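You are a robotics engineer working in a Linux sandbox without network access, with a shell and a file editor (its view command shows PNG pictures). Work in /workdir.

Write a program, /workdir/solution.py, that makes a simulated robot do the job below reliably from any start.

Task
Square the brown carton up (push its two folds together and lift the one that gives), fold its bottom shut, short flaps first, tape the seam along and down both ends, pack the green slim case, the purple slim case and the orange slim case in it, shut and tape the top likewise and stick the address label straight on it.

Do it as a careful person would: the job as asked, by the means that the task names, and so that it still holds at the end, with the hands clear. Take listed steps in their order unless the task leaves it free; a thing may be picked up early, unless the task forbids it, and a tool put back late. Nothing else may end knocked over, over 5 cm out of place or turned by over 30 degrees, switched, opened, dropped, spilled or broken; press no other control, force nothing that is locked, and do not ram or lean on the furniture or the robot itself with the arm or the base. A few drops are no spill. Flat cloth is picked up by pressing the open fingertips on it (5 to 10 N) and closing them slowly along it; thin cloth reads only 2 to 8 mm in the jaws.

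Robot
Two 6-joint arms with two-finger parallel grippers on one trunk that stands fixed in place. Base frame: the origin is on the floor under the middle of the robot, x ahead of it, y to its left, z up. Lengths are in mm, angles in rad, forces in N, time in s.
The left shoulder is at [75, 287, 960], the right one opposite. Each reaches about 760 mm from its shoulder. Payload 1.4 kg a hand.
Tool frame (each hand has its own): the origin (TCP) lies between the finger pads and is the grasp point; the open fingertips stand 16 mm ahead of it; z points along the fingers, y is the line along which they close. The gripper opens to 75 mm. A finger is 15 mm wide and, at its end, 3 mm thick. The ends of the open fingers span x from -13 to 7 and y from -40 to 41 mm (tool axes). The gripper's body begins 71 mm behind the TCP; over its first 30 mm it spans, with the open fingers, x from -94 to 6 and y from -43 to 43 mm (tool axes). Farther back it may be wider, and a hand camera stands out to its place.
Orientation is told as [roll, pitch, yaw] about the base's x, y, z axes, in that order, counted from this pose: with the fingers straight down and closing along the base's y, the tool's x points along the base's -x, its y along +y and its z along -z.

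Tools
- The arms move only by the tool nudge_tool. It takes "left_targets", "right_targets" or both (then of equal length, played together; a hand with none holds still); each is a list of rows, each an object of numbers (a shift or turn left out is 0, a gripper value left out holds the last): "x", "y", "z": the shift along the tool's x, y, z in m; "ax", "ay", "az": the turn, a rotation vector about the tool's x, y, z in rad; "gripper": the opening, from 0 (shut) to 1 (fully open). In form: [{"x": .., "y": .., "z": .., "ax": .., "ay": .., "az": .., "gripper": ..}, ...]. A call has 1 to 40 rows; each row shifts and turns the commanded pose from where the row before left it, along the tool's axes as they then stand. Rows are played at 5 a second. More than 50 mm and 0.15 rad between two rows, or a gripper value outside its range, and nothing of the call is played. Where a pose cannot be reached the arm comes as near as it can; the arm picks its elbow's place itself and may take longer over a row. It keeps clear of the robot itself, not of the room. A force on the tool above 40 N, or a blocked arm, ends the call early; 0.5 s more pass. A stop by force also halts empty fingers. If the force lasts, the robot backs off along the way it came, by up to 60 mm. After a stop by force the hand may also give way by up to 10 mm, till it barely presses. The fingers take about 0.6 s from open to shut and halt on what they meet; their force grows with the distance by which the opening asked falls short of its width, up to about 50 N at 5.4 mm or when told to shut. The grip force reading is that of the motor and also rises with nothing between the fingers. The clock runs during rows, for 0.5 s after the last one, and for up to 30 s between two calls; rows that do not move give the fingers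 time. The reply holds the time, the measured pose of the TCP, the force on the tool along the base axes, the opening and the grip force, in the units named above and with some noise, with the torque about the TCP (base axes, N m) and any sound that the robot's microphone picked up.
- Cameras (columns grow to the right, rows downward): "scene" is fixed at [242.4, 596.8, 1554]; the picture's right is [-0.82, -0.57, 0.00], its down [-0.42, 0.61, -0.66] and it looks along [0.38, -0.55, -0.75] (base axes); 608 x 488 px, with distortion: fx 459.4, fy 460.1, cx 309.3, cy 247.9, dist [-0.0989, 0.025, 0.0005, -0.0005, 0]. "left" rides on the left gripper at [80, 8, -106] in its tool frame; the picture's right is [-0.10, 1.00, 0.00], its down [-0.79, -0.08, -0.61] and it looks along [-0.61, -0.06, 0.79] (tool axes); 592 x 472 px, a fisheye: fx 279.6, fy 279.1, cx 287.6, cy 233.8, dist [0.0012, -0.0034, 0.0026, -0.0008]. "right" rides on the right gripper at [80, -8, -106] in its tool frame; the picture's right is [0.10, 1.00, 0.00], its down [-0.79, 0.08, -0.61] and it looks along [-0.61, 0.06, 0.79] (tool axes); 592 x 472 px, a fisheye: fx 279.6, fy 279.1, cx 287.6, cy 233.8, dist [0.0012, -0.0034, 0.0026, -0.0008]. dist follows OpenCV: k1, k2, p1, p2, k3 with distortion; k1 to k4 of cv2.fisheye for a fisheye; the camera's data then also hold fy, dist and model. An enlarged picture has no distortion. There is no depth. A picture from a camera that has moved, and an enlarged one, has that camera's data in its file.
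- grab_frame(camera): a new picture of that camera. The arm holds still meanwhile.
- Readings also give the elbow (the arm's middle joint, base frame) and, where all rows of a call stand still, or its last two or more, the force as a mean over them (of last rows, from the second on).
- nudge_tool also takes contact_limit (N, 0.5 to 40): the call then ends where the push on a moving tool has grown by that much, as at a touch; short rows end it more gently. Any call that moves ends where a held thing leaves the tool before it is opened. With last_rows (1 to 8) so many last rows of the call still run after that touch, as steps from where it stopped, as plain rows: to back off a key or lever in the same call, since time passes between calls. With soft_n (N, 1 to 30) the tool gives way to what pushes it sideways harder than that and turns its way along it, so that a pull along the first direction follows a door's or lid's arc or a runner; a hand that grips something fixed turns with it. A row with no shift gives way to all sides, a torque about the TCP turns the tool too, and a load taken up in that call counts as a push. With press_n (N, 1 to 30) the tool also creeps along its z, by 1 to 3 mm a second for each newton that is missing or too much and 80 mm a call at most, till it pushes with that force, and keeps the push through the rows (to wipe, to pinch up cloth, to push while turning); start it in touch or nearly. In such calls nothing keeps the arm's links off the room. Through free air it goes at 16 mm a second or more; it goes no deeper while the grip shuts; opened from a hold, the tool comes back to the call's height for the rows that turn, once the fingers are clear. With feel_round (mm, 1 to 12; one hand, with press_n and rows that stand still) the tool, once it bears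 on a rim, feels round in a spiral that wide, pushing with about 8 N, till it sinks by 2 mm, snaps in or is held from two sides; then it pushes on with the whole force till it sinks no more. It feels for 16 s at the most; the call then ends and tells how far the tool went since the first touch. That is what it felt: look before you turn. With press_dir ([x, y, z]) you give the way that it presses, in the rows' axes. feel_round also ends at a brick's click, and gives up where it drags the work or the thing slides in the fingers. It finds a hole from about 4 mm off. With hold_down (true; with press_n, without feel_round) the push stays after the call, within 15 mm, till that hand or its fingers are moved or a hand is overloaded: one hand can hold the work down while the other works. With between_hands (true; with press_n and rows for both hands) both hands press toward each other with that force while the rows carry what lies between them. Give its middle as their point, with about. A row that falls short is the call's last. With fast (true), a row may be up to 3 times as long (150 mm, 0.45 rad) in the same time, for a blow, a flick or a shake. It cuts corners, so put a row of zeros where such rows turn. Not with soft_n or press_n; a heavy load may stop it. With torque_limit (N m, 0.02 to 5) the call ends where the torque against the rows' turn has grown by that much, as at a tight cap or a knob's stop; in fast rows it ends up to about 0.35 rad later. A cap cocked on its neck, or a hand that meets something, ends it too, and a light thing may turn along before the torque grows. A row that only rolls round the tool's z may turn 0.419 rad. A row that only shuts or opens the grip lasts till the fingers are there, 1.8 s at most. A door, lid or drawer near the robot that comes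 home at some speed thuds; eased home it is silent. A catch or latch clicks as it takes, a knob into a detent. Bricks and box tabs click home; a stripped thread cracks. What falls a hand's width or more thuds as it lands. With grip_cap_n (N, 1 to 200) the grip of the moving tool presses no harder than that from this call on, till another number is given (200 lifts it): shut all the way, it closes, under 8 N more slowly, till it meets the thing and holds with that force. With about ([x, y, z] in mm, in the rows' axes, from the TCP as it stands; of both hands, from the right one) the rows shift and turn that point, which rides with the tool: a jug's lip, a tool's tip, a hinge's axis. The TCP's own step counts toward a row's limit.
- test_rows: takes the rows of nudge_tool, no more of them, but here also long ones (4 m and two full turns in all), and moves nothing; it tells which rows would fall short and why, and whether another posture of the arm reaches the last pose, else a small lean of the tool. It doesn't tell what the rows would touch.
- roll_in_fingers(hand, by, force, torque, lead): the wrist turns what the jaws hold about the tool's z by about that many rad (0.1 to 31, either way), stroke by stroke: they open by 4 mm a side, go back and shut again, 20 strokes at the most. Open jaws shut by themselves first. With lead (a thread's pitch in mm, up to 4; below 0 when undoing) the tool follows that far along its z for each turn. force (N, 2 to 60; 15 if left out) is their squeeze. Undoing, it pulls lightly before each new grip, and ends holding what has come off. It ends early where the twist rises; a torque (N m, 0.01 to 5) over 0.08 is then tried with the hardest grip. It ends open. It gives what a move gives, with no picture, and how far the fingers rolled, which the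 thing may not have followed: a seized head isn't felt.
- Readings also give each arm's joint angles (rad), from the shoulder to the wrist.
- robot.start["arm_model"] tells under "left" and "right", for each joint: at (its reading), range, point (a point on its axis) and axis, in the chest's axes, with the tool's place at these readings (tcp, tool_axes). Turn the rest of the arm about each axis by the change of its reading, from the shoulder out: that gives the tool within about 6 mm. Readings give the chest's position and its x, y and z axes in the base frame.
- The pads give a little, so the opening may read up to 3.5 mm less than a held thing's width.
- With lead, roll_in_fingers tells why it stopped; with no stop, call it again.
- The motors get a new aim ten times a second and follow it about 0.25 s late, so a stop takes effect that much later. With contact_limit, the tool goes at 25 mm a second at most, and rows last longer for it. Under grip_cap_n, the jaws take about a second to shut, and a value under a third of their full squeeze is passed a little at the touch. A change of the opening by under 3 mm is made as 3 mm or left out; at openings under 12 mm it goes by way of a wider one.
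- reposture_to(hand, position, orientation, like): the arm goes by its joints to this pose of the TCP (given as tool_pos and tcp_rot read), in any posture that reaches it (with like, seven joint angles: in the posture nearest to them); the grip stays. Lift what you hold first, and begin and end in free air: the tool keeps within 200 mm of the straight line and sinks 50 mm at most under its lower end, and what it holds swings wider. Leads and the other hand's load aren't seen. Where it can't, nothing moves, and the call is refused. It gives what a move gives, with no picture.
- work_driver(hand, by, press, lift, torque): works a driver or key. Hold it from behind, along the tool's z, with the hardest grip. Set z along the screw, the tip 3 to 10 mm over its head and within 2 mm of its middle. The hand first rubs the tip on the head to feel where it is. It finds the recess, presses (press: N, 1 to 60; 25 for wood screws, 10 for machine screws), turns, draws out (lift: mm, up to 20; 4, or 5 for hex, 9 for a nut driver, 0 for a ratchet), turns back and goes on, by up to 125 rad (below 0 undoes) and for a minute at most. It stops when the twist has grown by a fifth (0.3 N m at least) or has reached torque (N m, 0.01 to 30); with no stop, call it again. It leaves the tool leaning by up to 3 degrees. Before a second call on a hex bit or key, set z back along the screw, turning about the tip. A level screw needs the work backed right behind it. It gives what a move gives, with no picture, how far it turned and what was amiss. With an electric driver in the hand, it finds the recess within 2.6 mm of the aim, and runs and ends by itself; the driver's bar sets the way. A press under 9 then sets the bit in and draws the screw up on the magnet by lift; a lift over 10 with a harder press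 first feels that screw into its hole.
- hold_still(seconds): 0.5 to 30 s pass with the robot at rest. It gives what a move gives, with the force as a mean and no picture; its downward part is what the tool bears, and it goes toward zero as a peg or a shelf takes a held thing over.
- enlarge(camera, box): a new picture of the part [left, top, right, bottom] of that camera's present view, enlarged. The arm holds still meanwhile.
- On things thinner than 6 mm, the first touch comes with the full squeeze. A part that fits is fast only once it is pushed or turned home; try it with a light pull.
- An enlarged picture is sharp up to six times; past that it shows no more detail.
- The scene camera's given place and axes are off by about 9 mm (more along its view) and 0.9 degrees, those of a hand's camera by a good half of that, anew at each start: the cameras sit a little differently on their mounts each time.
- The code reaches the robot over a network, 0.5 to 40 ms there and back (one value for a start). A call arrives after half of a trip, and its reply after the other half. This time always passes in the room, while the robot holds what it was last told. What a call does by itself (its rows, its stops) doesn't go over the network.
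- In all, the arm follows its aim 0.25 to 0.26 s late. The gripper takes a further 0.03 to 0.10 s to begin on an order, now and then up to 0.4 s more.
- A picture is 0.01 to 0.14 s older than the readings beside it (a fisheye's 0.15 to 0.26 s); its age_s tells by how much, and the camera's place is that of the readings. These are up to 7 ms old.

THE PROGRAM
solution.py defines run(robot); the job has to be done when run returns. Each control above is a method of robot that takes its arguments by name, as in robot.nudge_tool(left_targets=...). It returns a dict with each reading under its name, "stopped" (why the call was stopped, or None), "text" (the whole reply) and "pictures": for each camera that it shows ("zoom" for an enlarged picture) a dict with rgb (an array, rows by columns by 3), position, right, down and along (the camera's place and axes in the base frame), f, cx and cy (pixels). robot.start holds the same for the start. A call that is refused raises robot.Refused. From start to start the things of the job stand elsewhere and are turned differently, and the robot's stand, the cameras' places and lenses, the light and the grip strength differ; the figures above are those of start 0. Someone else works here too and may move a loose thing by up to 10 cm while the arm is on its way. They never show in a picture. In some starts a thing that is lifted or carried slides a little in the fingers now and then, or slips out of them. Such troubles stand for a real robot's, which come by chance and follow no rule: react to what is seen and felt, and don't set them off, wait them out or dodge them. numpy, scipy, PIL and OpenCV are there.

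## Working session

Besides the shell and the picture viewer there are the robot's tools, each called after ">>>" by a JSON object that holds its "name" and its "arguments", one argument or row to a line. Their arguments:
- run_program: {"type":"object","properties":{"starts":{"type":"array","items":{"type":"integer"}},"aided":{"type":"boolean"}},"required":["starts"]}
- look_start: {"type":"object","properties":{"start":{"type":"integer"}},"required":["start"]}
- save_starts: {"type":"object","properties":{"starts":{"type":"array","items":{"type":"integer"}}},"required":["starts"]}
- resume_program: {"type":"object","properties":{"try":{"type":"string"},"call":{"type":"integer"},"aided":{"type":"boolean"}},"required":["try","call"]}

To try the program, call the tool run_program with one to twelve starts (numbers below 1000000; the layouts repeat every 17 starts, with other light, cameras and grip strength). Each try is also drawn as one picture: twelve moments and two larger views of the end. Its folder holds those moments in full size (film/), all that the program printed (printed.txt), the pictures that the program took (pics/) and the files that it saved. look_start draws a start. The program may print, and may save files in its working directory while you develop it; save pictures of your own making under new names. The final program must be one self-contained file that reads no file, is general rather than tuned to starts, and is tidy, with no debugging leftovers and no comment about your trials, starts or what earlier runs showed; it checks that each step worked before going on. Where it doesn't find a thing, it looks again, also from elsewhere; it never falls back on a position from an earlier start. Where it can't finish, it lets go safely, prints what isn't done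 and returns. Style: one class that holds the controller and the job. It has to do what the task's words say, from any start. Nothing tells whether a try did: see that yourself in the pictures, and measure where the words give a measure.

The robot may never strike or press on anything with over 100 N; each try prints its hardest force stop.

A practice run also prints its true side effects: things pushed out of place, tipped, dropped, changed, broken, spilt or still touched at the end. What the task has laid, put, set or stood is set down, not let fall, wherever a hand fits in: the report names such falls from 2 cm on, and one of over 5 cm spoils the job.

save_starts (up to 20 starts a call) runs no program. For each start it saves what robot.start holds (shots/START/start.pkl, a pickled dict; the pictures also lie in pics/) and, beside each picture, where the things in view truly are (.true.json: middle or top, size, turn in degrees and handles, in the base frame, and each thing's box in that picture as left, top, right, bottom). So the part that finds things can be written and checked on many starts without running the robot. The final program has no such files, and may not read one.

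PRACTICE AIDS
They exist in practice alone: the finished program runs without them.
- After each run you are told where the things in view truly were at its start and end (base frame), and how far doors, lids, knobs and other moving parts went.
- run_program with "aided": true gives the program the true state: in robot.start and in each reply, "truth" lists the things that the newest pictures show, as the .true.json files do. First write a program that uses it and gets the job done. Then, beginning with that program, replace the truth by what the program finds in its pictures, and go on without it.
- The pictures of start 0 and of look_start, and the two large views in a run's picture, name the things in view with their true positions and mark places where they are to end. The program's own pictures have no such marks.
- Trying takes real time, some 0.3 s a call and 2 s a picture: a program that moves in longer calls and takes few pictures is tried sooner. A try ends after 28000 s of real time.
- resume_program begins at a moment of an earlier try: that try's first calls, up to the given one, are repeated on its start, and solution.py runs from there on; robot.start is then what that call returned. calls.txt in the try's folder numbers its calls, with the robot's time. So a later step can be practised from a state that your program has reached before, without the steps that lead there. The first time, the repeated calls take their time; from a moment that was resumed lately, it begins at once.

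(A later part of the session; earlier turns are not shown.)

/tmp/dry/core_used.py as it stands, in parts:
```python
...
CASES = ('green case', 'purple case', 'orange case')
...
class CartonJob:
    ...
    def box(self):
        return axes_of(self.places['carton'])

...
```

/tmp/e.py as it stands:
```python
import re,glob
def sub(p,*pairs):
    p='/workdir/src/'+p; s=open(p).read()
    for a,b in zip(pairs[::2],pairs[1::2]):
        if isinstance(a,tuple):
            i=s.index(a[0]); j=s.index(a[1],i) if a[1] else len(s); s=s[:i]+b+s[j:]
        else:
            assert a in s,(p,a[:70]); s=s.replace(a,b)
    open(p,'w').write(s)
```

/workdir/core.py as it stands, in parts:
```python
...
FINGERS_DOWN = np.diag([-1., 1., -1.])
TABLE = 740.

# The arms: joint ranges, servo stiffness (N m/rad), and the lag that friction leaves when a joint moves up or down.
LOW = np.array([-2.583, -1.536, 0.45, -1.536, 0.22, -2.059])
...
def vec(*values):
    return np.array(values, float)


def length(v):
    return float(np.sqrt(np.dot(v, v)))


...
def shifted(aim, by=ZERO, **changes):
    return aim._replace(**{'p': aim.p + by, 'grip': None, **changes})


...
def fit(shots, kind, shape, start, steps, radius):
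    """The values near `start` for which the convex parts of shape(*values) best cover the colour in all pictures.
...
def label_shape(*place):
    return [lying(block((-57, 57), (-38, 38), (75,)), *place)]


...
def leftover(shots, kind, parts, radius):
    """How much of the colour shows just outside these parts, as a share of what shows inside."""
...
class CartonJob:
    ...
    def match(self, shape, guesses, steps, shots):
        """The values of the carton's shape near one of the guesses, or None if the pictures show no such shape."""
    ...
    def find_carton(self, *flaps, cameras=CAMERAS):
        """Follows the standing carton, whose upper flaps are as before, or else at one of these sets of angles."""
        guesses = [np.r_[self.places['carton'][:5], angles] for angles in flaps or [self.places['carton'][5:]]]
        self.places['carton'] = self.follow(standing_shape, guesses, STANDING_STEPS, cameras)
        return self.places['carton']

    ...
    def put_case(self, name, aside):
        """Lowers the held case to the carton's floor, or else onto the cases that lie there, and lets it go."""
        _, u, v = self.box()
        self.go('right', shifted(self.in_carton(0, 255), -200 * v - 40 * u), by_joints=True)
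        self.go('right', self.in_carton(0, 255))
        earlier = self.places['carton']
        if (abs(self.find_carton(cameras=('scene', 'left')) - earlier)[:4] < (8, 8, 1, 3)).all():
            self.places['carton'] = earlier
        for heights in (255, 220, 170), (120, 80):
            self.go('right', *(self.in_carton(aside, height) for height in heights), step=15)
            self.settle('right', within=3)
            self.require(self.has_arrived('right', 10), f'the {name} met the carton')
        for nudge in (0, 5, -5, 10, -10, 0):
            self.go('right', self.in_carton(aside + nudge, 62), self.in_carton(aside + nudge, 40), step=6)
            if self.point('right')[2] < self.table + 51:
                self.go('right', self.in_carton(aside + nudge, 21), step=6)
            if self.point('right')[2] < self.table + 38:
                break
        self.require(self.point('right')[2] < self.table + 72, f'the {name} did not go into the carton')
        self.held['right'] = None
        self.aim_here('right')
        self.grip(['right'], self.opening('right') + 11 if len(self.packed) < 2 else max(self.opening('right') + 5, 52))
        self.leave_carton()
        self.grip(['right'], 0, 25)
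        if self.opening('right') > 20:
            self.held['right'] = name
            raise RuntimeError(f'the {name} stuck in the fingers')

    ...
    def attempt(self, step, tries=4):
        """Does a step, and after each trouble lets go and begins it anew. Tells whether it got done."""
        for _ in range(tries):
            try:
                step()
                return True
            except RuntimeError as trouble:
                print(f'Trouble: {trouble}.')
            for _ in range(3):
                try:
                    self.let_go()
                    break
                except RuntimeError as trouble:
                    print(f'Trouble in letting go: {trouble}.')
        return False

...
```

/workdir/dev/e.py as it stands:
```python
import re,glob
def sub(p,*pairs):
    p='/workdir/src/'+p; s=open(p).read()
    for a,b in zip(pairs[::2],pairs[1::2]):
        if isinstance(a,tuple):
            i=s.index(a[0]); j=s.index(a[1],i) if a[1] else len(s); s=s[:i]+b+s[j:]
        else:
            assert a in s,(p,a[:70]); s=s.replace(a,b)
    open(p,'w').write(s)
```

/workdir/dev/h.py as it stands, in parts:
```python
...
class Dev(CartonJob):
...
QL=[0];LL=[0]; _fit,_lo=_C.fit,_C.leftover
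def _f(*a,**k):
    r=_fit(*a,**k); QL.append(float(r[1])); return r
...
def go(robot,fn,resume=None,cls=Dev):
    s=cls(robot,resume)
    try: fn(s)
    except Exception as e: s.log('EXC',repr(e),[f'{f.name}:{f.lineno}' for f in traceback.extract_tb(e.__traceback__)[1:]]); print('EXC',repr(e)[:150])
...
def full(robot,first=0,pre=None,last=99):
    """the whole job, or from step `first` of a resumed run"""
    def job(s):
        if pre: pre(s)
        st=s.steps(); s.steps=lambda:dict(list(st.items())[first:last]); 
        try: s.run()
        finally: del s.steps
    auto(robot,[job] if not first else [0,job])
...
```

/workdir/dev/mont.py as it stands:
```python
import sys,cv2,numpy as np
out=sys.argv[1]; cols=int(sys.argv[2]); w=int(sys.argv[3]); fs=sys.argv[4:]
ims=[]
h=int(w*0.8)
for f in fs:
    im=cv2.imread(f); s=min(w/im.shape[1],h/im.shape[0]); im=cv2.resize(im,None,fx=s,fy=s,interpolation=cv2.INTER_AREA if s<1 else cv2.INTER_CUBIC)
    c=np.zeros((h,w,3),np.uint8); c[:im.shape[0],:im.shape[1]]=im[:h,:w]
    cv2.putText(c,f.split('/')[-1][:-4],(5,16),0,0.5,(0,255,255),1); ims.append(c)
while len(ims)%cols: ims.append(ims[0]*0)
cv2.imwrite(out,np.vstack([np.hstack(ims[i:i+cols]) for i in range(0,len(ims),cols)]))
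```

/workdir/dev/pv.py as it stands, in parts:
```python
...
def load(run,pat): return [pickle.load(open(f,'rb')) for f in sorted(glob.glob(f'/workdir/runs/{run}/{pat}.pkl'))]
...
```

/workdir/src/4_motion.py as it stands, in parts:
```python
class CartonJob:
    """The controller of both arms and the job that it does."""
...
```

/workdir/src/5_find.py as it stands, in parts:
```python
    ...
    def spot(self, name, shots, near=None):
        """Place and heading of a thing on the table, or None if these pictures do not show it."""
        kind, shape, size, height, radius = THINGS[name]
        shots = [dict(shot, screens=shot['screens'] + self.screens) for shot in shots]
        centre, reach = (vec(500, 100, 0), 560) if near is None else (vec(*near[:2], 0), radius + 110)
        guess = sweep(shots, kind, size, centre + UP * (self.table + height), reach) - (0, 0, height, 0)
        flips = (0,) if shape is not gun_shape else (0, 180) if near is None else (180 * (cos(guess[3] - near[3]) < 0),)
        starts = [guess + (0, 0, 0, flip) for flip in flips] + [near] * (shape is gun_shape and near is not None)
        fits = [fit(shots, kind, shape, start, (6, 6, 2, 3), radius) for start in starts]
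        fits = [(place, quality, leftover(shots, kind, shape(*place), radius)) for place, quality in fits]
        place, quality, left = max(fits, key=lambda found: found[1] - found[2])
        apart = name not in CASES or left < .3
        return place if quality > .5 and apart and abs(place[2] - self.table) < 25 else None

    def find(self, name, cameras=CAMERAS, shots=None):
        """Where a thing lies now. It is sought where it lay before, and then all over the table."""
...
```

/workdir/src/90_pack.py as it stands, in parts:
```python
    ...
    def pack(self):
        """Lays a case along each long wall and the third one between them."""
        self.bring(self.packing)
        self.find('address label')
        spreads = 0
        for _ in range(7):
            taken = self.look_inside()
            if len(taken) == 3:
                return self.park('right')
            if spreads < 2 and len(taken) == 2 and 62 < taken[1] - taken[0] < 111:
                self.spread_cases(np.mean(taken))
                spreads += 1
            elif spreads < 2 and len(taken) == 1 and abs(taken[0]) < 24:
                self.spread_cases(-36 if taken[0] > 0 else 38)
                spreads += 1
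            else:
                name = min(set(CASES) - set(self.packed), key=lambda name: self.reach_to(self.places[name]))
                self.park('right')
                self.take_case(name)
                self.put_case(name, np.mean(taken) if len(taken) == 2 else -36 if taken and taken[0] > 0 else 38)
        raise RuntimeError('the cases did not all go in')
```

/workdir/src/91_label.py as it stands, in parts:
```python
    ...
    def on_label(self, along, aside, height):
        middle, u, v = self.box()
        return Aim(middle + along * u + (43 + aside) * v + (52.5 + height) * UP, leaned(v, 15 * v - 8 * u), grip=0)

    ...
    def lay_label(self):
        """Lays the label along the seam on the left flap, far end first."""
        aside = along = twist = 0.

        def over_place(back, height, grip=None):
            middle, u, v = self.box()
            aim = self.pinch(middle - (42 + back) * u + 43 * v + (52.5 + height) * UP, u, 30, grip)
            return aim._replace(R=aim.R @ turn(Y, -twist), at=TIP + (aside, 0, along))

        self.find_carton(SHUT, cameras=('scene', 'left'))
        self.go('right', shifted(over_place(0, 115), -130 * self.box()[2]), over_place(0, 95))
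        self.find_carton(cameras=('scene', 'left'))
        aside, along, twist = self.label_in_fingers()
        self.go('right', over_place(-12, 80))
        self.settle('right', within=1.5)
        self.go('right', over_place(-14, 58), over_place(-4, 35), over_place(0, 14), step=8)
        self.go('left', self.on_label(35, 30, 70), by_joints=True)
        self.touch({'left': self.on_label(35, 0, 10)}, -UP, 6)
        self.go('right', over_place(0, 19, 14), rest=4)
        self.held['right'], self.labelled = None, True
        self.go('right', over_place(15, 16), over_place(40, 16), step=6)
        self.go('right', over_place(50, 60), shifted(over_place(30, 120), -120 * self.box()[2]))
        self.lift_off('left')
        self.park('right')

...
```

```bash
cd /workdir; dev/T 122_start69 384 402 | cut -c1-150; echo; dev/T 122_start69 808 850 | cut -c1-150 | grep -v "press_label\|park"
```

```text
#385 come_to l p[314,184,938] e[1,1,-3] r[0,0,0] F[-1,1,2] g0 m0.24
#385 come_to r p[429,-85,939] e[3,-1,-1] r[0,-1,0] F[0,0,0] g0 m0.47
follow#388 standing [386,55,877,22,0,90,90,86,88] q [0.98] l [0.01] TRUE [394,49,876,22] B l90 r90 f90 b90 sq90 T l0 r1 f1 b1
#389 turn_over l p[334,142,843] e[0,0,0] r[0,0,0] F[0,0,0] g0 m0.34
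#389 turn_over r p[409,-43,845] e[0,1,2] r[0,0,0] F[0,0,-1] g0 m0.53
#390 turn_over l p[338,134,843] e[0,2,0] r[0,0,0] F[4,-10,0] g0 m0.34
#390 turn_over r p[407,-36,842] e[2,-2,0] r[0,-1,0] F[-3,9,0] g0 m0.54
#391 turn_over l p[342,134,872] e[5,2,1] r[0,-1,0] F[3,-9,0] g0 m0.48
#391 turn_over r p[399,-40,859] e[-6,-5,-12] r[-2,2,0] F[-3,9,2] g0 m0.54
#392 turn_over l p[343,134,902] e[6,2,1] r[0,-2,0] F[3,-9,0] g0 m0.48
#392 turn_over r p[399,-40,889] e[-6,-6,-12] r[-2,2,0] F[-3,9,2] g0 m0.54
#393 turn_over l p[341,135,931] e[4,2,0] r[0,-1,1] F[3,-9,0] g0 m0.48
#393 turn_over r p[401,-40,918] e[-4,-5,-13] r[-2,2,-1] F[-3,9,2] g0 m0.54
#394 turn_over l p[362,111,915] e[7,6,-6] r[2,-2,1] F[-1,-10,1] g0 m0.58
#394 turn_over r p[350,-72,920] e[-5,3,0] r[1,1,2] F[1,9,0] g0 m0.43
#395 turn_over l p[410,109,825] e[9,4,0] r[1,-3,0] F[-1,-10,0] g0 m0.57
#395 turn_over r p[389,-73,819] e[-12,2,-6] r[0,2,1] F[1,9,0] g0 m0.38
==   #396>> stopped in row 4 (left hand): the force on the tool passed its limit at 40 N (the readings are from after the stop); the commanded pose is
#396 turn_over l p[404,107,830] e[0,0,0] r[0,0,0] F[0,0,0] g0 m0.56
#396 turn_over r p[395,-78,827] e[0,0,0] r[0,0,0] F[0,0,0] g0 m0.36
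== ERR #396 the arms were stopped: stopped in row 4 (left hand): the force on the tool passed its limit at 40 N (the readings are from after the stop)
#398 let_go l p[405,111,827] e[1,3,-3] r[1,-1,0] F[0,-1,0] g12 m0.56
#398 let_go r p[396,-80,823] e[2,-3,-3] r[-1,0,-1] F[0,0,0] g12 m0.35
#399 retreat r p[397,-77,1036] e[2,3,-4] r[0,0,0] F[-1,-2,2] g12 m0.69
#400 retreat l p[407,111,1041] e[1,0,0] r[0,-2,0] F[0,0,0] g12 m0.31
#401 park l p[213,460,1016] e[0,-1,1] r[1,-1,0] F[1,1,-1] g0 m0.45

#812 retreat l p[227,463,1038] e[1,2,-3] r[0,0,0] F[-2,-1,2] g0 m0.44
#813 search l p[232,367,996] e[2,2,-1] r[0,0,1] F[-1,0,2] g0 m0.17
#816 search l p[224,456,1040] e[-3,-5,0] r[0,0,0] F[3,2,-2] g0 m0.44
#817 search l p[226,460,1012] e[0,-1,2] r[1,0,0] F[2,1,-2] g0 m0.44
#818 lay_label r p[332,84,928] e[-2,1,3] r[0,0,0] F[2,1,-1] g0 m0.56
#820 lay_label r p[322,77,858] e[-1,0,-1] r[0,0,0] F[0,0,0] g0 m0.30
#821 lay_label l p[379,134,916] e[-2,-3,1] r[0,0,0] F[0,0,0] g0 m0.69
#822 touch l p[393,111,853] e[1,1,2] r[0,0,0] F[0,0,-1] g0 m0.68
#823 touch l p[394,111,848] e[1,1,2] r[0,0,0] F[0,0,-1] g0 m0.68
#824 touch l p[394,110,847] e[2,0,5] r[0,0,0] F[1,0,-2] g0 m0.68
#825 touch l p[395,110,847] e[2,0,0] r[0,-1,0] F[0,0,-6] g0 m0.68
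#826 lay_label r p[321,77,862] e[-2,-1,-3] r[0,0,0] F[1,0,0] g14 m0.30
#827 lay_label r p[285,61,859] e[-2,0,-3] r[0,0,0] F[0,0,0] g14 m0.24
#828 lay_label r p[346,-43,971] e[-1,1,5] r[1,0,0] F[4,1,-2] g14 m0.55
#829 lift_off l p[392,112,906] e[0,1,0] r[0,0,0] F[0,0,0] g0 m0.70
-- lay_label None
#833 touch l p[392,110,853] e[0,0,1] r[0,0,1] F[0,0,-1] g0 m0.68
#834 touch l p[392,111,848] e[-1,0,2] r[0,0,1] F[0,0,-1] g0 m0.68
#835 touch l p[394,110,846] e[1,-1,5] r[0,0,1] F[1,0,-2] g0 m0.68
#836 touch l p[394,110,847] e[1,-1,0] r[0,-1,1] F[0,0,-6] g0 m0.68
#837 lift_off l p[395,110,860] e[1,0,-2] r[0,0,1] F[0,0,1] g0 m0.69
#844 retreat l p[312,100,1041] e[1,1,0] r[0,0,0] F[0,0,0] g0 m0.21
follow#849 standing [378,59,793,25,90,90,90,90,90] q [0.96] l [0.02] TRUE [388,54,792,24] B l90 r90 f90 b90 sq90 T l90 r90 f90 b90
-- label_is_on False
== ERR #849 the label does not lie straight on the carton ['label:1789'] TRUE [388,54,792,24] B l90 r90 f90 b90 sq90 T l90 r90 f90 b90
```

```bash
cd /workdir; dev/T 122_start81 560 606 | cut -c1-150 | grep -v settle; grep "spot address" runs/122_start81/trace.txt | cut -c1-90; ls runs/122_start81/p57[0-9]*png runs/122_start81/p58*png; ls runs/122_start69/p8[1-4]*png | tr '\n' ' '
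```

```text
#564 straddle r p[546,-151,807] e[0,-3,55] r[-2,-2,0] F[3,0,-15] g68 m0.23
#572 straddle r p[549,-150,806] e[9,-2,19] r[-1,-3,0] F[0,0,-5] g68 m0.22
#580 straddle r p[548,-150,806] e[8,-2,54] r[0,-3,-1] F[3,0,-15] g68 m0.32
#588 straddle r p[545,-151,802] e[-7,-4,15] r[-1,1,0] F[2,0,-4] g68 m0.02
#596 straddle r p[549,-151,807] e[-3,-4,55] r[0,-1,0] F[4,0,-15] g68 m0.13
== ERR #603 the hand did not get down round the orange case ['take_case:1592', 'straddle:752'] TRUE [392,55,792,-2] B l90 r90 f90 b90 sq90 T l-2 r-1 f
#605 let_go l p[225,463,1012] e[0,0,3] r[1,0,0] F[2,1,-2] g12 m0.45
#605 let_go r p[552,-147,816] e[2,3,8] r[2,0,1] F[0,0,-2] g75 m0.00
#606 retreat r p[553,-147,1034] e[1,0,-2] r[6,-21,3] F[0,0,0] g75 m-0.44
spot address label [629,-134,732,2] d[3,14,2] q0.90
spot address label [732,39,743,51] d[106,187,51] q0.96
spot address label [735,37,746,54] d[108,185,54] q0.97
spot address label [735,38,749,54] d[108,186,54] q0.97
spot address label [737,36,746,54] d[110,184,54] q0.97
runs/122_start69/p810_scene.png runs/122_start69/p811_left.png runs/122_start69/p814_scene.png runs/122_start69/p815_left.png runs/122_start69/p847_left.png runs/122_start69/p848_right.png runs/122_start69/p849_scene.png ls: cannot access 'runs/122_start81/p57[0-9]*png': No such file or directory
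ls: cannot access 'runs/122_start81/p58*png': No such file or directory
```

```bash
cd /workdir; ls runs/122_start81/p*png | awk -F/ '{print $3}' | tr '\n' ' ' | cut -c600-1500; echo; python3 dev/mont.py dev/a.png 3 560 runs/122_start69/p810_scene.png runs/122_start69/p814_scene.png runs/122_start69/p815_left.png runs/122_start69/p849_scene.png runs/122_start69/p847_left.png runs/122_start81/p55[0-9]_scene.png; grep -n "spot address" runs/122_start81/trace.txt | cut -c1-60; grep "^CK" runs/122_start81/log.txt | cut -c1-50
```

```text
 p163_right.png p164_scene.png p165_left.png p166_right.png p167_scene.png p168_left.png p169_right.png p170_scene.png p171_left.png p172_right.png p173_scene.png p175_left.png p176_right.png p177_scene.png p192_left.png p193_right.png p194_scene.png p195_left.png p196_right.png p197_scene.png p216_left.png p217_right.png p218_scene.png p233_scene.png p234_right.png p257_left.png p258_right.png p259_scene.png p260_left.png p261_right.png p262_scene.png p278_scene.png p279_left.png p290_scene.png p291_left.png p292_scene.png p293_left.png p295_scene.png p296_left.png p305_left.png p307_left.png p324_right.png p331_left.png p362_left.png p363_right.png p364_scene.png p367_left.png p373_right.png p378_right.png p379_scene.png p382_left.png p383_right.png p384_scene.png p385_left.png p386_right.png p387_scene.png p389_right.png p390_scene.png p393_left.png p394_right.png p395_scene.png p397_l

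32:spot address label [629,-134,732,2] d[3,14,2] q0.90
523:spot address label [732,39,743,51] d[106,187,51] q0.96
687:spot address label [735,37,746,54] d[108,185,54] q0.97
754:spot address label [735,38,749,54] d[108,186,54] q0.97
821:spot address label [737,36,746,54] d[110,184,54] q0.97
CK 59 calibrate TRUE [510,147,747,-12] B l0 r-0 f0
CK 140 set_up TRUE [445,59,876,8] B l0 r0 f-1 b-1 
CK 381 seal TRUE [418,52,876,27] B l90 r90 f90 b90
CK 423 set_upright TRUE [380,46,792,-5] B l90 r90 
CK 611 let_go TRUE [392,55,792,-2] B l90 r90 f90 b
CK 716 let_go TRUE [384,44,792,-1] B l90 r90 f90 b
CK 796 let_go TRUE [384,44,792,-1] B l90 r90 f90 b
CK 876 let_go TRUE [384,44,792,-1] B l90 r90 f90 b
CK 902 job TRUE [384,44,792,-1] B l90 r90 f90 b90 
```

View /workdir/dev/a.png

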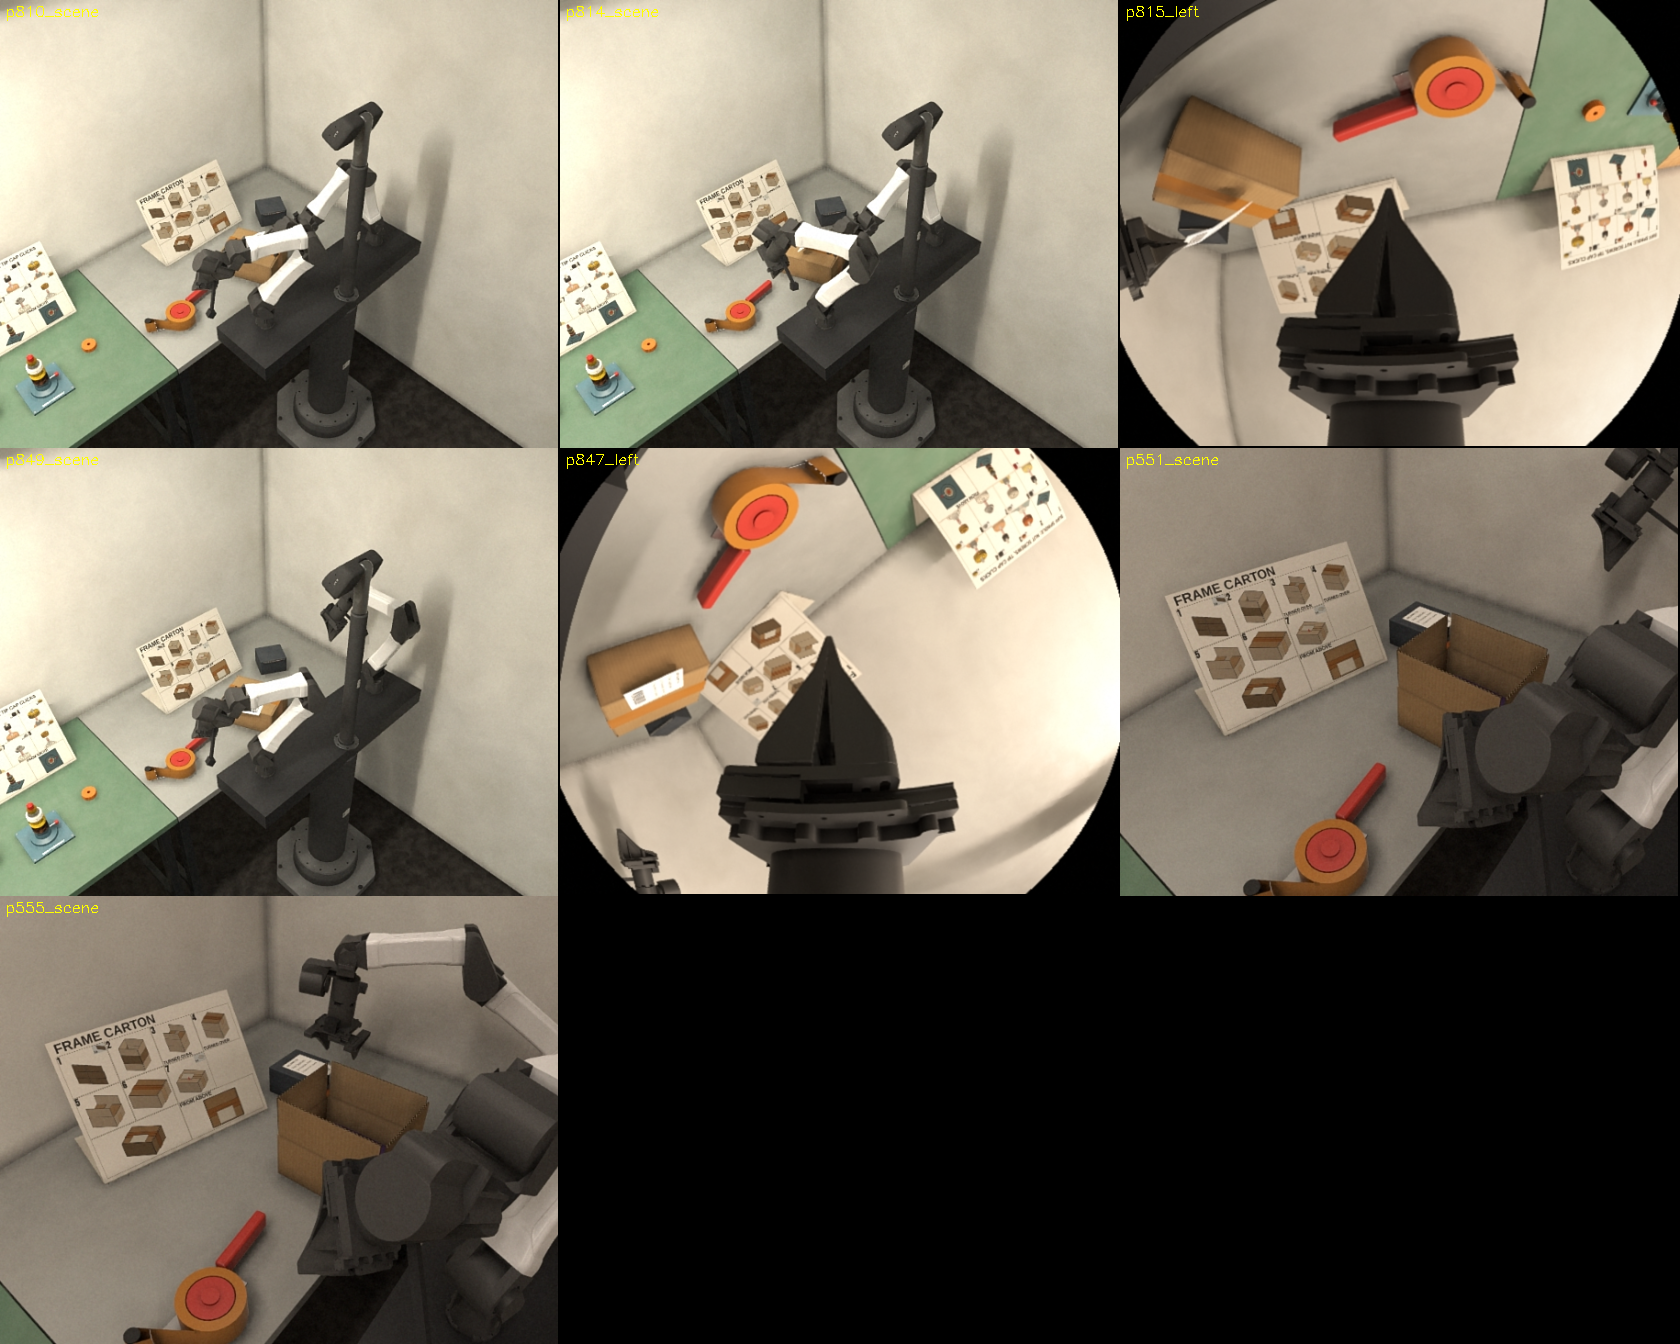

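```bash
cd /workdir; cat > /tmp/g3.py <<'E'
import sys,pickle,glob,re,os
sys.path.insert(0,'/workdir'); import core; sys.modules['core_used']=core
from core import *
from multiprocessing import Pool
def job(d):
    out=[]; n=0; L=open(d+'/trace.txt').read().split('\n'); pics={int(os.path.basename(f)[1:].split('_')[0]):f for f in glob.glob(d+'/p*.pkl')}; near=None
    for i,l in enumerate(L):
        m=re.match(r'(?:follow)?#(\d+)',l)
        if m: n=int(m[1])
        if l.startswith('spot address'):
            nx=next((int(m[1]) for m in (re.match(r'(?:follow)?#(\d+)',x) for x in L[i:]) if m),9999)
            ks=[k for k in sorted(pics) if n<k<nx][:3]
            if len(ks)<3: continue
            sh=[pickle.load(open(pics[k],'rb')) for k in ks]; p=vec(*eval(l.split()[3]))
            if near is None: near=p
            r=[]
            for st in (p,near):
                pl,q=fit(sh,'white',label_shape,st,(6,6,2,3),110); r.append('q%.2f l%.2f'%(q,leftover(sh,'white',label_shape(*pl),110)))
            out.append(f"{ks[0]}:{l.split()[4]} {r[0]}"+(f' | near {r[1]}' if length(p[:2]-near[:2])>30 else ''))
    return d[5:]+' '+'; '.join(out)
with Pool(4) as P:
    for r in P.map(job,sorted(glob.glob('runs/122_start*')+glob.glob('runs/119_start*'))): print(r)
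E
python3 /tmp/g3.py | cut -c1-330
```

```text
119_start51 60:d[-14,-3,0] q0.94 l0.00; 647:d[-16,1,0] q0.39 l0.01; 721:d[-16,1,0] q0.39 l0.00; 762:d[-16,1,0] q0.40 l0.01
119_start52 60:d[-4,13,1] q0.94 l0.00; 452:d[-2,13,1] q0.46 l0.00
119_start53 60:d[1,-24,-4] q0.62 l0.07
119_start54 60:d[-11,1,2] q0.79 l0.00
119_start55 60:d[-7,0,0] q0.88 l0.00
119_start56 60:d[-14,5,0] q0.96 l0.00
119_start57 60:d[-3,-1,0] q0.94 l0.00; 444:d[-5,-1,0] q0.40 l0.00; 812:d[-5,-1,0] q0.90 l0.00; 816:d[-6,-3,-1] q0.91 l0.00
119_start58 60:d[-11,-8,-2] q0.61 l0.02; 458:d[-13,-5,0] q0.19 l0.00
119_start60 60:d[-23,-7,-4] q0.63 l0.00
119_start66 60:d[5,-8,0] q0.94 l0.00; 449:d[6,-8,0] q0.51 l0.00; 1078:d[5,-8,0] q0.94 l0.00; 1082:d[7,-7,0] q0.92 l0.00
122_start68 60:d[-11,-5,0] q0.95 l0.00; 450:d[-13,-1,1] q0.42 l0.00; 814:d[-12,-2,0] q0.90 l0.00; 818:d[-12,-2,-1] q0.93 l0.00
122_start69 60:d[-6,10,1] q0.92 l0.01; 430:d[-7,11,2] q0.18 l0.00; 791:d[-9,9,0] q0.89 l0.00; 795:d[-7,10,0] q0.93 l0.00
122_start70 60:d[1,-18,-3] q0.70 l0.09; 492:d[1,-18,-2] q-0.04 l0.00; 857:d[0,-18,-3] q0.73 l0.09; 861:d[-2,-19,-3] q0.74 l0.06
122_start71 60:d[-14,-2,1] q0.93 l0.00; 430:d[-14,-2,0] q0.59 l0.00; 794:d[-12,-4,0] q0.92 l0.00; 798:d[-11,-4,1] q0.84 l0.00
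122_start72 60:d[-6,2,0] q0.92 l0.00; 433:d[-6,2,1] q-0.06 l0.00; 829:d[-5,2,1] q0.83 l0.00; 833:d[-3,1,0] q0.93 l0.00
122_start73 60:d[-16,5,0] q0.99 l0.00; 563:d[-16,6,0] q0.60 l0.00; 958:d[-16,6,0] q0.98 l0.00; 962:d[-16,6,0] q0.96 l0.00
122_start75 60:d[-12,-1,1] q0.69 l0.00; 419:d[-8,0,0] q-0.07 l0.00; 765:d[-12,-2,0] q0.78 l0.00; 769:d[-13,-2,0] q0.83 l0.00
122_start77 60:d[-23,-2,-1] q0.61 l0.01; 433:d[-21,-7,0] q0.47 l0.00; 775:d[-19,-9,-1] q0.70 l0.00; 779:d[-17,-5,-3] q0.71 l0.00
122_start78 60:d[-11,-13,-1] q0.62 l0.00; 425:d[-10,-15,-1] q0.30 l0.00; 499:d[-8,-16,-1] q0.36 l0.00; 834:d[-10,-16,-1] q0.52 l0.00; 851:d[-15,-12,0] q0.54 l0.00
122_start80 60:d[-28,37,4] q0.83 l0.06; 497:d[-21,31,2] q0.40 l0.02; 882:d[-23,32,1] q0.76 l0.03; 886:d[-12,21,2] q0.71 l0.10
122_start81 60:d[3,14,2] q0.91 l0.00; 451:d[106,187,51] q0.98 l0.70 | near q-0.08 l0.00; 640:d[108,185,54] q0.97 l0.64 | near q-0.04 l0.00; 720:d[108,186,54] q0.97 l0.58 | near q-0.04 l0.01; 800:d[110,184,54] q0.98 l0.74 | near q-0.03 l0.03
122_start84 60:d[3,24,3] q0.74 l0.01; 473:d[-1,26,3] q0.43 l0.02; 826:d[0,26,4] q0.70 l0.04; 830:d[12,24,2] q0.73 l0.04
```

```bash
cd /workdir; sed -n '394,398p' runs/122_start69/calls.txt | cut -c1-300; dev/T 122_start70 868 874 | cut -c1-150; for k in 68 70 71 72 80 84; do grep "turn_over" runs/122_start$k/trace.txt | tail -5 | head -2 | sed 's/turn_over[^ ]*//' | cut -c1-90; done; ls runs/122_start69/film | head -20
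```

```text
394 639.6 s nudge_tool
395 644.7 s nudge_tool
396 646.0 s nudge_tool
397 647.5 s hold_still
398 649.0 s nudge_tool
==   #872>> the right wrist leant on something, up to 5 N
#872 take_label r p[500,-164,809] e[-1,0,-6] r[-1,1,1] F[-1,0,1] g30 m0.41
#408 t656  l p[407,166,945] e[0,1,-2] r[0,0,0] F[0,0,0] g0 m0.48
#408 t656  r p[409,-138,947] e[2,-3,0] r[0,0,0] F[0,1,0] g0 m0.56
#474 t749  l p[384,163,950] e[-1,-2,-1] r[0,0,0] F[0,1,1] g0 m0.42
#474 t749  r p[384,-135,950] e[-1,0,0] r[0,-1,0] F[0,0,0] g0 m0.50
#412 t660  l p[383,165,948] e[-2,0,-3] r[0,0,0] F[0,0,1] g0 m0.52
#412 t660  r p[387,-135,953] e[2,0,2] r[0,-1,0] F[0,0,0] g0 m0.50
#415 t680  l p[385,166,950] e[0,-2,-1] r[0,0,-1] F[0,1,1] g0 m0.49
#415 t680  r p[384,-130,953] e[-1,2,1] r[0,0,0] F[0,-1,0] g0 m0.51
#452 t719  l p[385,198,947] e[0,-2,1] r[-1,0,0] F[0,0,0] g0 m0.50
#452 t719  r p[385,-101,948] e[0,-1,2] r[0,-1,0] F[1,1,-1] g0 m0.55
#428 t680  l p[411,163,946] e[-1,-2,-1] r[0,0,0] F[0,1,1] g0 m0.52
#428 t680  r p[410,-136,948] e[-1,-1,1] r[0,0,0] F[1,1,-1] g0 m0.56
00_0s.png
01_427s.png
02_681s.png
03_816s.png
04_882s.png
05_977s.png
06_1053s.png
07_1189s.png
08_1215s.png
09_1300s.png
10_1490s.png
11_1522s.png
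```

```bash
cd /workdir; awk '/^#31[0-9] /{f=1} f{print} /ERR #334/{exit}' runs/122_start73/trace.txt | grep "roll \|tape_far\|touch\|gun\|follow" | grep -v "^#.* roll:" | cut -c1-130 | sed 's/<[^ ]*//'; grep "^CK" runs/122_start69/log.txt | cut -c1-30 | tr '\n' ';'; dev/T 122_start78 478 487 | cut -c1-110
```

```text
    roll [61,-4,11] [0,1,-8] [19,-98,44] ['rip'] 
    roll [66,-4,10] [1,0,-9] [19,-99,44] [] 
    roll [81,-6,10] [1,0,-9] [20,-99,44] ['rip'] 
    roll [96,-9,10] [1,-1,-9] [20,-99,44] ['rip'] 
follow#315 standing_shape [397,65,876,23,0,90,90,90,90] q [0.98] l [0.0] TRUE [409,62,876,24] B l90 r90 f90 b90 sq90 T l0 r1 f2 b8
#317 t521 touch:765 r p[292,20,944] e[1,2,10] r[1,-1,0] F[0,0,-4] g64 m0.25
#318 t522 touch:770 r p[289,17,944] e[-2,-2,0] r[0,0,0] F[1,0,-6] g64 m0.21
    gun [-0.5  0.   0.4] q0.99
    roll [99,-10,11] [1,0,-9] [-117,-1,15] [] 
    roll [102,-10,10] [2,0,-9] [-116,-1,16] [] 
    roll [139,-5,-33] [0,0,-2] [-116,-1,16] [] 
#323 t528 tape_far_end:1435 l p[532,108,899] e[0,1,7] r[0,-2,0] F[0,0,-1] g22 m0.11
#324 t529 settle:737 l p[531,107,894] e[0,0,1] r[0,0,0] F[0,0,0] g22 m0.11
#325 t530 touch:765 l p[517,99,886] e[-1,-2,-6] r[0,2,1] F[0,1,1] g22 m0.12
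#326 t531 touch:765 l p[514,98,886] e[0,-2,-6] r[0,2,1] F[0,1,1] g22 m0.12
#327 t532 touch:765 l p[509,95,887] e[-1,-2,-6] r[0,2,1] F[0,1,1] g22 m0.12
#328 t533 touch:765 l p[504,94,887] e[-1,-2,-6] r[0,2,1] F[0,1,1] g22 m0.13
#329 t534 touch:765 l p[500,93,887] e[-1,-1,-5] r[0,2,1] F[0,1,1] g22 m0.13
#330 t535 touch:765 l p[497,91,887] e[1,-1,-5] r[0,2,1] F[0,1,1] g22 m0.13
#331 t536 touch:765 l p[495,89,888] e[4,0,-5] r[0,1,2] F[0,0,1] g22 m0.14
#332 t537 touch:770 l p[487,91,894] e[-7,0,2] r[-1,2,0] F[-2,-1,0] g22 m0.14
    roll [94,-15,-43] [-8,1,1] [-131,-5,18] ['rip'] 
    roll [93,-14,-32] [-8,1,2] [-131,-5,18] [] 
== ERR #334 the roller lost the carton ['tape_far_end:1442', 'lay:1367', '_ro:105', 'roll:1349'] TRUE [385,49,877,24] B l90 r90 f9
CK 59 calibrate TRUE [456,112,;CK 134 set_up TRUE [413,52,876;CK 370 seal TRUE [394,49,876,2;CK 404 let_go TRUE [444,28,813;CK 426 set_upright TRUE [390,9;CK 574 pack TRUE [391,26,792,-;CK 790 seal TRUE [389,54,792,2;CK 857 let_go TRUE [388,54,792;CK 883 let_go TRUE [388,54,792;CK 909 let_go TRUE [388,54,792;CK 935 let_go TRUE [388,54,792;CK 957 job TRUE [388,54,792,24;#479 straddle r p[447,-234,793] e[-2,1,1] r[0,0,0] F[0,0,-1] g68 m0.68
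#482 straddle r p[448,-235,754] e[-1,-1,-2] r[0,0,0] F[0,0,1] g68 m0.68
#487 take_case r p[450,-235,758] e[1,-1,1] r[0,0,1] F[0,0,-1] g0 m0.68
== ERR #487 the hand missed the purple case ['take_case:1594'] TRUE [382,32,792,-2] B l90 r90 f90 b90 sq90 T l
```

```bash
cd /workdir/dev; python3 - <<'E'
from e import *
sub('5_find.py',"""        apart = name not in CASES or left < .3
        return place if quality > .5 and apart and abs(place[2] - self.table) < 25 else None
""","""        plain = quality > .5 if kind in ('card', 'red') else quality > (.35 if kind == 'white' else .5) and left < .3
        return place if plain and abs(place[2] - self.table) < 25 else None
""")
sub('90_pack.py',"""        self.find('address label')
        spreads = 0""","""        spreads = 0""")
sub('91_label.py',"""        self.go('right', shifted(over_place(0, 115), -130 * self.box()[2]), over_place(0, 95))
""","""        self.go('right', shifted(over_place(0, 115), -130 * self.box()[2]), over_place(0, 95))
        self.go('left', self.on_label(120, -40, 125), by_joints=True, rest=2)
""")
E
cat >> h.py <<'E'
def _lf(s,_f=CartonJob.label_in_fingers):
    r=_f(s); print('    label in fingers',np.round(r,1),'q%.2f'%QL[-1],file=s.tf); return r
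Dev.label_in_fingers=_lf
E
cd ..; cat > solution.py <<'E'
import sys; sys.path.insert(0,'/workdir/dev')
from h import *
def run(robot):
    full(robot,7)
E
```

```text
(no output)
```

>>> {"name": "resume_program", "arguments": {
  "try": "122_start69",
  "call": 790,
  "aided": true
}}

```text
start 69: the program ran to its end; ended at 1331 s after 79 calls; force stops 1, the hardest at 40 N; side effects: none; picture: runs/123_start69/film.png
truly, at the start (base frame, mm): green slim case middle [240.0, -240.0, 759.0], turned -87.0 degrees; brown carton inside top [405.0, 193.0, 828.0], turned -86.0 degrees; purple slim case middle [324.0, -247.0, 759.0], turned -86.0 degrees; orange slim case middle [419.0, -191.0, 759.0], turned -74.0 degrees; address label middle [542.0, -197.0, 815.0], turned -119.0 degrees; brown carton back bottom flap middle [369.0, 20.0, 752.0], turned to 0.0 degrees (shut 90.0, open 0.0); brown carton front bottom flap middle [356.0, 190.0, 742.0], turned to 0.0 degrees (shut 90.0, open 0.0); brown carton right bottom flap middle [375.0, -4.0, 745.0], turned to -0.0 degrees (shut 90.0, open 0.0); brown carton left bottom flap middle [358.0, 215.0, 749.0], turned to 0.0 degrees (shut 90.0, open 0.0); brown carton back wall middle [462.0, 27.0, 752.0], turned to 178.0 degrees (shut 90.0, open 0.0); brown carton left wall middle [448.0, 222.0, 749.0], turned to 2.0 degrees (shut 90.0, open 0.0); label feeder middle [565.0, -210.0, 777.0], turned -119.0 degrees; brown carton back top flap middle [556.0, 34.0, 752.0], turned to 0.0 degrees (shut 90.0, open 0.0); brown carton front top flap middle [543.0, 204.0, 742.0], turned to 0.0 degrees (shut 90.0, open 0.0); brown carton left top flap middle [537.0, 229.0, 749.0], turned to 0.0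 degrees (shut 90.0, open 0.0); leaflet middle [734.0, 108.0, 873.0], turned -89.0 degrees
truly, at the end (base frame, mm): brown carton middle [353.0, 134.0, 792.0], turned 23.0 degrees; address label middle [369.0, 94.0, 845.0], turned -67.0 degrees; brown carton left top flap middle [325.0, 27.0, 839.0], turned to 89.9 degrees (shut 90.0, open 0.0); brown carton left wall middle [285.0, 10.0, 792.0], turned to 89.8 degrees (shut 90.0, open 0.0); brown carton back top flap middle [405.0, 14.0, 843.0], turned to 90.1 degrees (shut 90.0, open 0.0); brown carton back wall middle [422.0, -25.0, 792.0], turned to 90.2 degrees (shut 90.0, open 0.0); red tape gun middle [504.0, 443.0, 769.0], turned 19.0 degrees; label feeder middle [565.0, -210.0, 777.0], turned -119.0 degrees; brown carton front top flap middle [370.0, 95.0, 843.0], turned to 90.1 degrees (shut 90.0, open 0.0)
truly, parts that move: brown carton back bottom flap turns from 90 (shut) to 0 (open) degrees: 0 at the start, -5.4 to 90.3 on the way, 90 at the end; brown carton front bottom flap turns from 90 (shut) to 0 (open) degrees: 0 at the start, -6.1 to 90.3 on the way, 90 at the end; brown carton right bottom flap turns from 90 (shut) to 0 (open) degrees: -0 at the start, -0.1 to 122.4 on the way, 89.7 at the end; brown carton left bottom flap turns from 90 (shut) to 0 (open) degrees: 0 at the start, -0.3 to 114.5 on the way, 89.7 at the end; brown carton back wall turns from 90 (shut) to 0 (open) degrees: 178 at the start, 45 to 178 on the way, 90.2 at the end; brown carton left wall turns from 90 (shut) to 0 (open) degrees: 2 at the start, 2 to 135 on the way, 89.8 at the end; brown carton back top flap turns from 90 (shut) to 0 (open) degrees: 0 at the start, -6.2 to 90.3 on the way, 90.1 at the end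; brown carton front top flap turns from 90 (shut) to 0 (open) degrees: 0 at the start, -5.7 to 90.3 on the way, 90.1 at the end
The carton is packed, taped and labelled.
```

```bash
cd /workdir
grep "label in\|follow\|lay_label.* l p" runs/123_start69/trace.txt | cut -c1-150 | head -8; ls runs/123_start69/p*left.png | tr '\n' ' '; python3 dev/mont.py dev/a.png 3 560 $(ls runs/123_start69/p*left.png | sed -n '3,5p')
```

```text
follow#806 standing_shape [379,56,793,24,90,90,90,90,90] q [0.98] l [0.02] TRUE [389,54,792,23] B l90 r90 f90 b90 sq90 T l90 r90 f90 b90
#808 t1221 lay_label:1746<g:143<label:1787 l p[485,104,970] e[-3,-3,-1] r[0,0,0] F[0,0,0] g0 m0.27
follow#810 standing_shape [379,61,793,25,90,90,90,90,90] q [0.95] l [0.0] TRUE [389,54,792,23] B l90 r90 f90 b90 sq90 T l90 r90 f90 b90
    label in fingers [-1.2 -0.1 -0.7] q0.98
#815 t1228 lay_label:1752<g:143<label:1787 l p[381,145,914] e[0,3,-1] r[0,0,1] F[0,0,0] g0 m0.69
#816 t1231 touch:765<lay_label:1753<g:143<label:1787 l p[393,116,853] e[0,2,1] r[0,0,0] F[0,0,-1] g0 m0.68
#817 t1232 touch:765<lay_label:1753<g:143<label:1787 l p[394,116,848] e[1,1,2] r[0,0,0] F[0,0,-1] g0 m0.68
#818 t1233 touch:765<lay_label:1753<g:143<label:1787 l p[394,116,847] e[1,1,5] r[0,0,1] F[1,-1,-3] g0 m0.68
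runs/123_start69/p791_left.png runs/123_start69/p795_left.png runs/123_start69/p806_left.png runs/123_start69/p810_left.png runs/123_start69/p812_left.png runs/123_start69/p841_left.png runs/123_start69/p844_left.png runs/123_start69/p848_left.png runs/123_start69/p851_left.png runs/123_start69/p867_left.png 
```

View /workdir/dev/a.png

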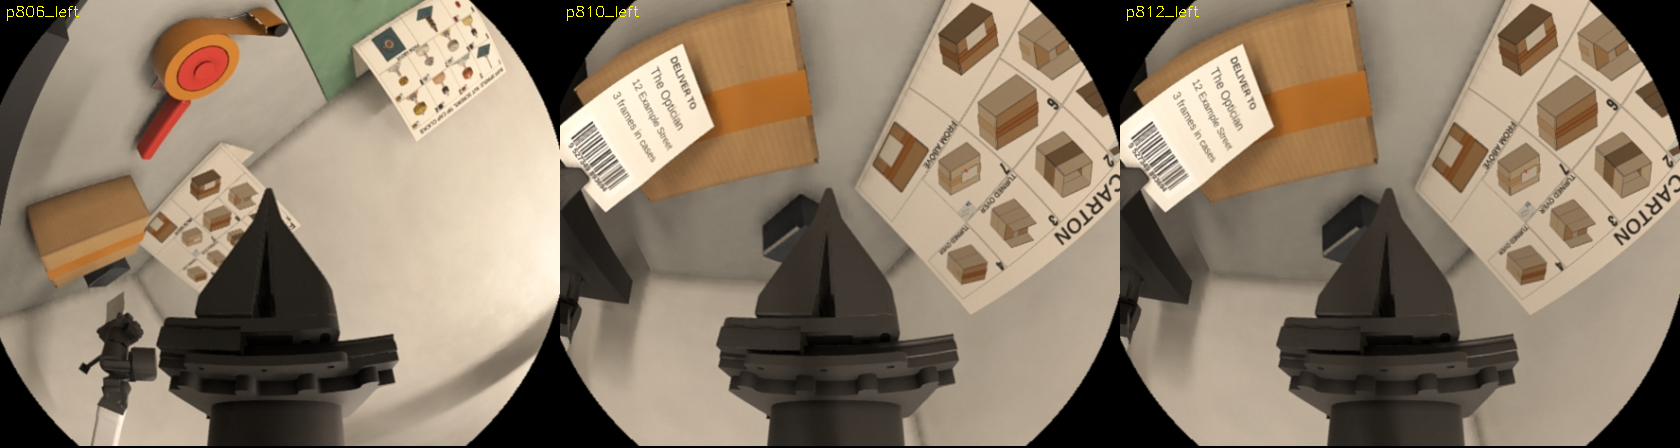

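```bash
cd /workdir/dev; python3 - <<'E'
from e import *
sub('91_label.py',"""        self.go('left', self.on_label(120, -40, 125), by_joints=True, rest=2)
        self.find_carton(cameras=('scene', 'left'))
""","""        self.find_carton(cameras=('scene', 'left'))
        self.go('left', self.on_label(120, -40, 125), by_joints=True, rest=2)
""")
sub('92_job.py',"""                return True
            except RuntimeError as trouble:""","""                return True
            except TROUBLES as trouble:""","""                    break
                except RuntimeError as trouble:""","""                    break
                except TROUBLES as trouble:""")
sub('0_geometry.py',"""TABLE = 740.
""","""TABLE = 740.
TROUBLES = RuntimeError, ValueError, cv2.error
""")
E
cd ..; python3 dev/build.py; python3 -m pyflakes core.py 2>/dev/null; cp core.py solution.py; python3 -c "import solution"; wc -l solution.py; grep -n "open(\|pickle\|import " solution.py; sed -n '/def lay_label/,/def press_label/p' solution.py | sed -n '9,18p'; cp core.py dev/clean124.py
```

```text
1861 solution.py
5:from collections import namedtuple
7:import cv2
8:import numpy as np
9:from scipy.optimize import lsq_linear
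10:from scipy.spatial.transform import Rotation
1062:    def lies_open(self, lower):
1112:        if 'carton' not in self.places or self.lies_open(0):
1526:        if not self.lies_open(90):
1531:        if self.lies_open(90):

        self.find_carton(SHUT, cameras=('scene', 'left'))
        self.go('right', shifted(over_place(0, 115), -130 * self.box()[2]), over_place(0, 95))
        self.find_carton(cameras=('scene', 'left'))
        self.go('left', self.on_label(120, -40, 125), by_joints=True, rest=2)
        aside, along, twist = self.label_in_fingers()
        self.go('right', over_place(-12, 80))
        self.settle('right', within=1.5)
        self.go('right', over_place(-14, 58), over_place(-4, 35), over_place(0, 14), step=8)
        self.go('left', self.on_label(35, 30, 70), by_joints=True)
```

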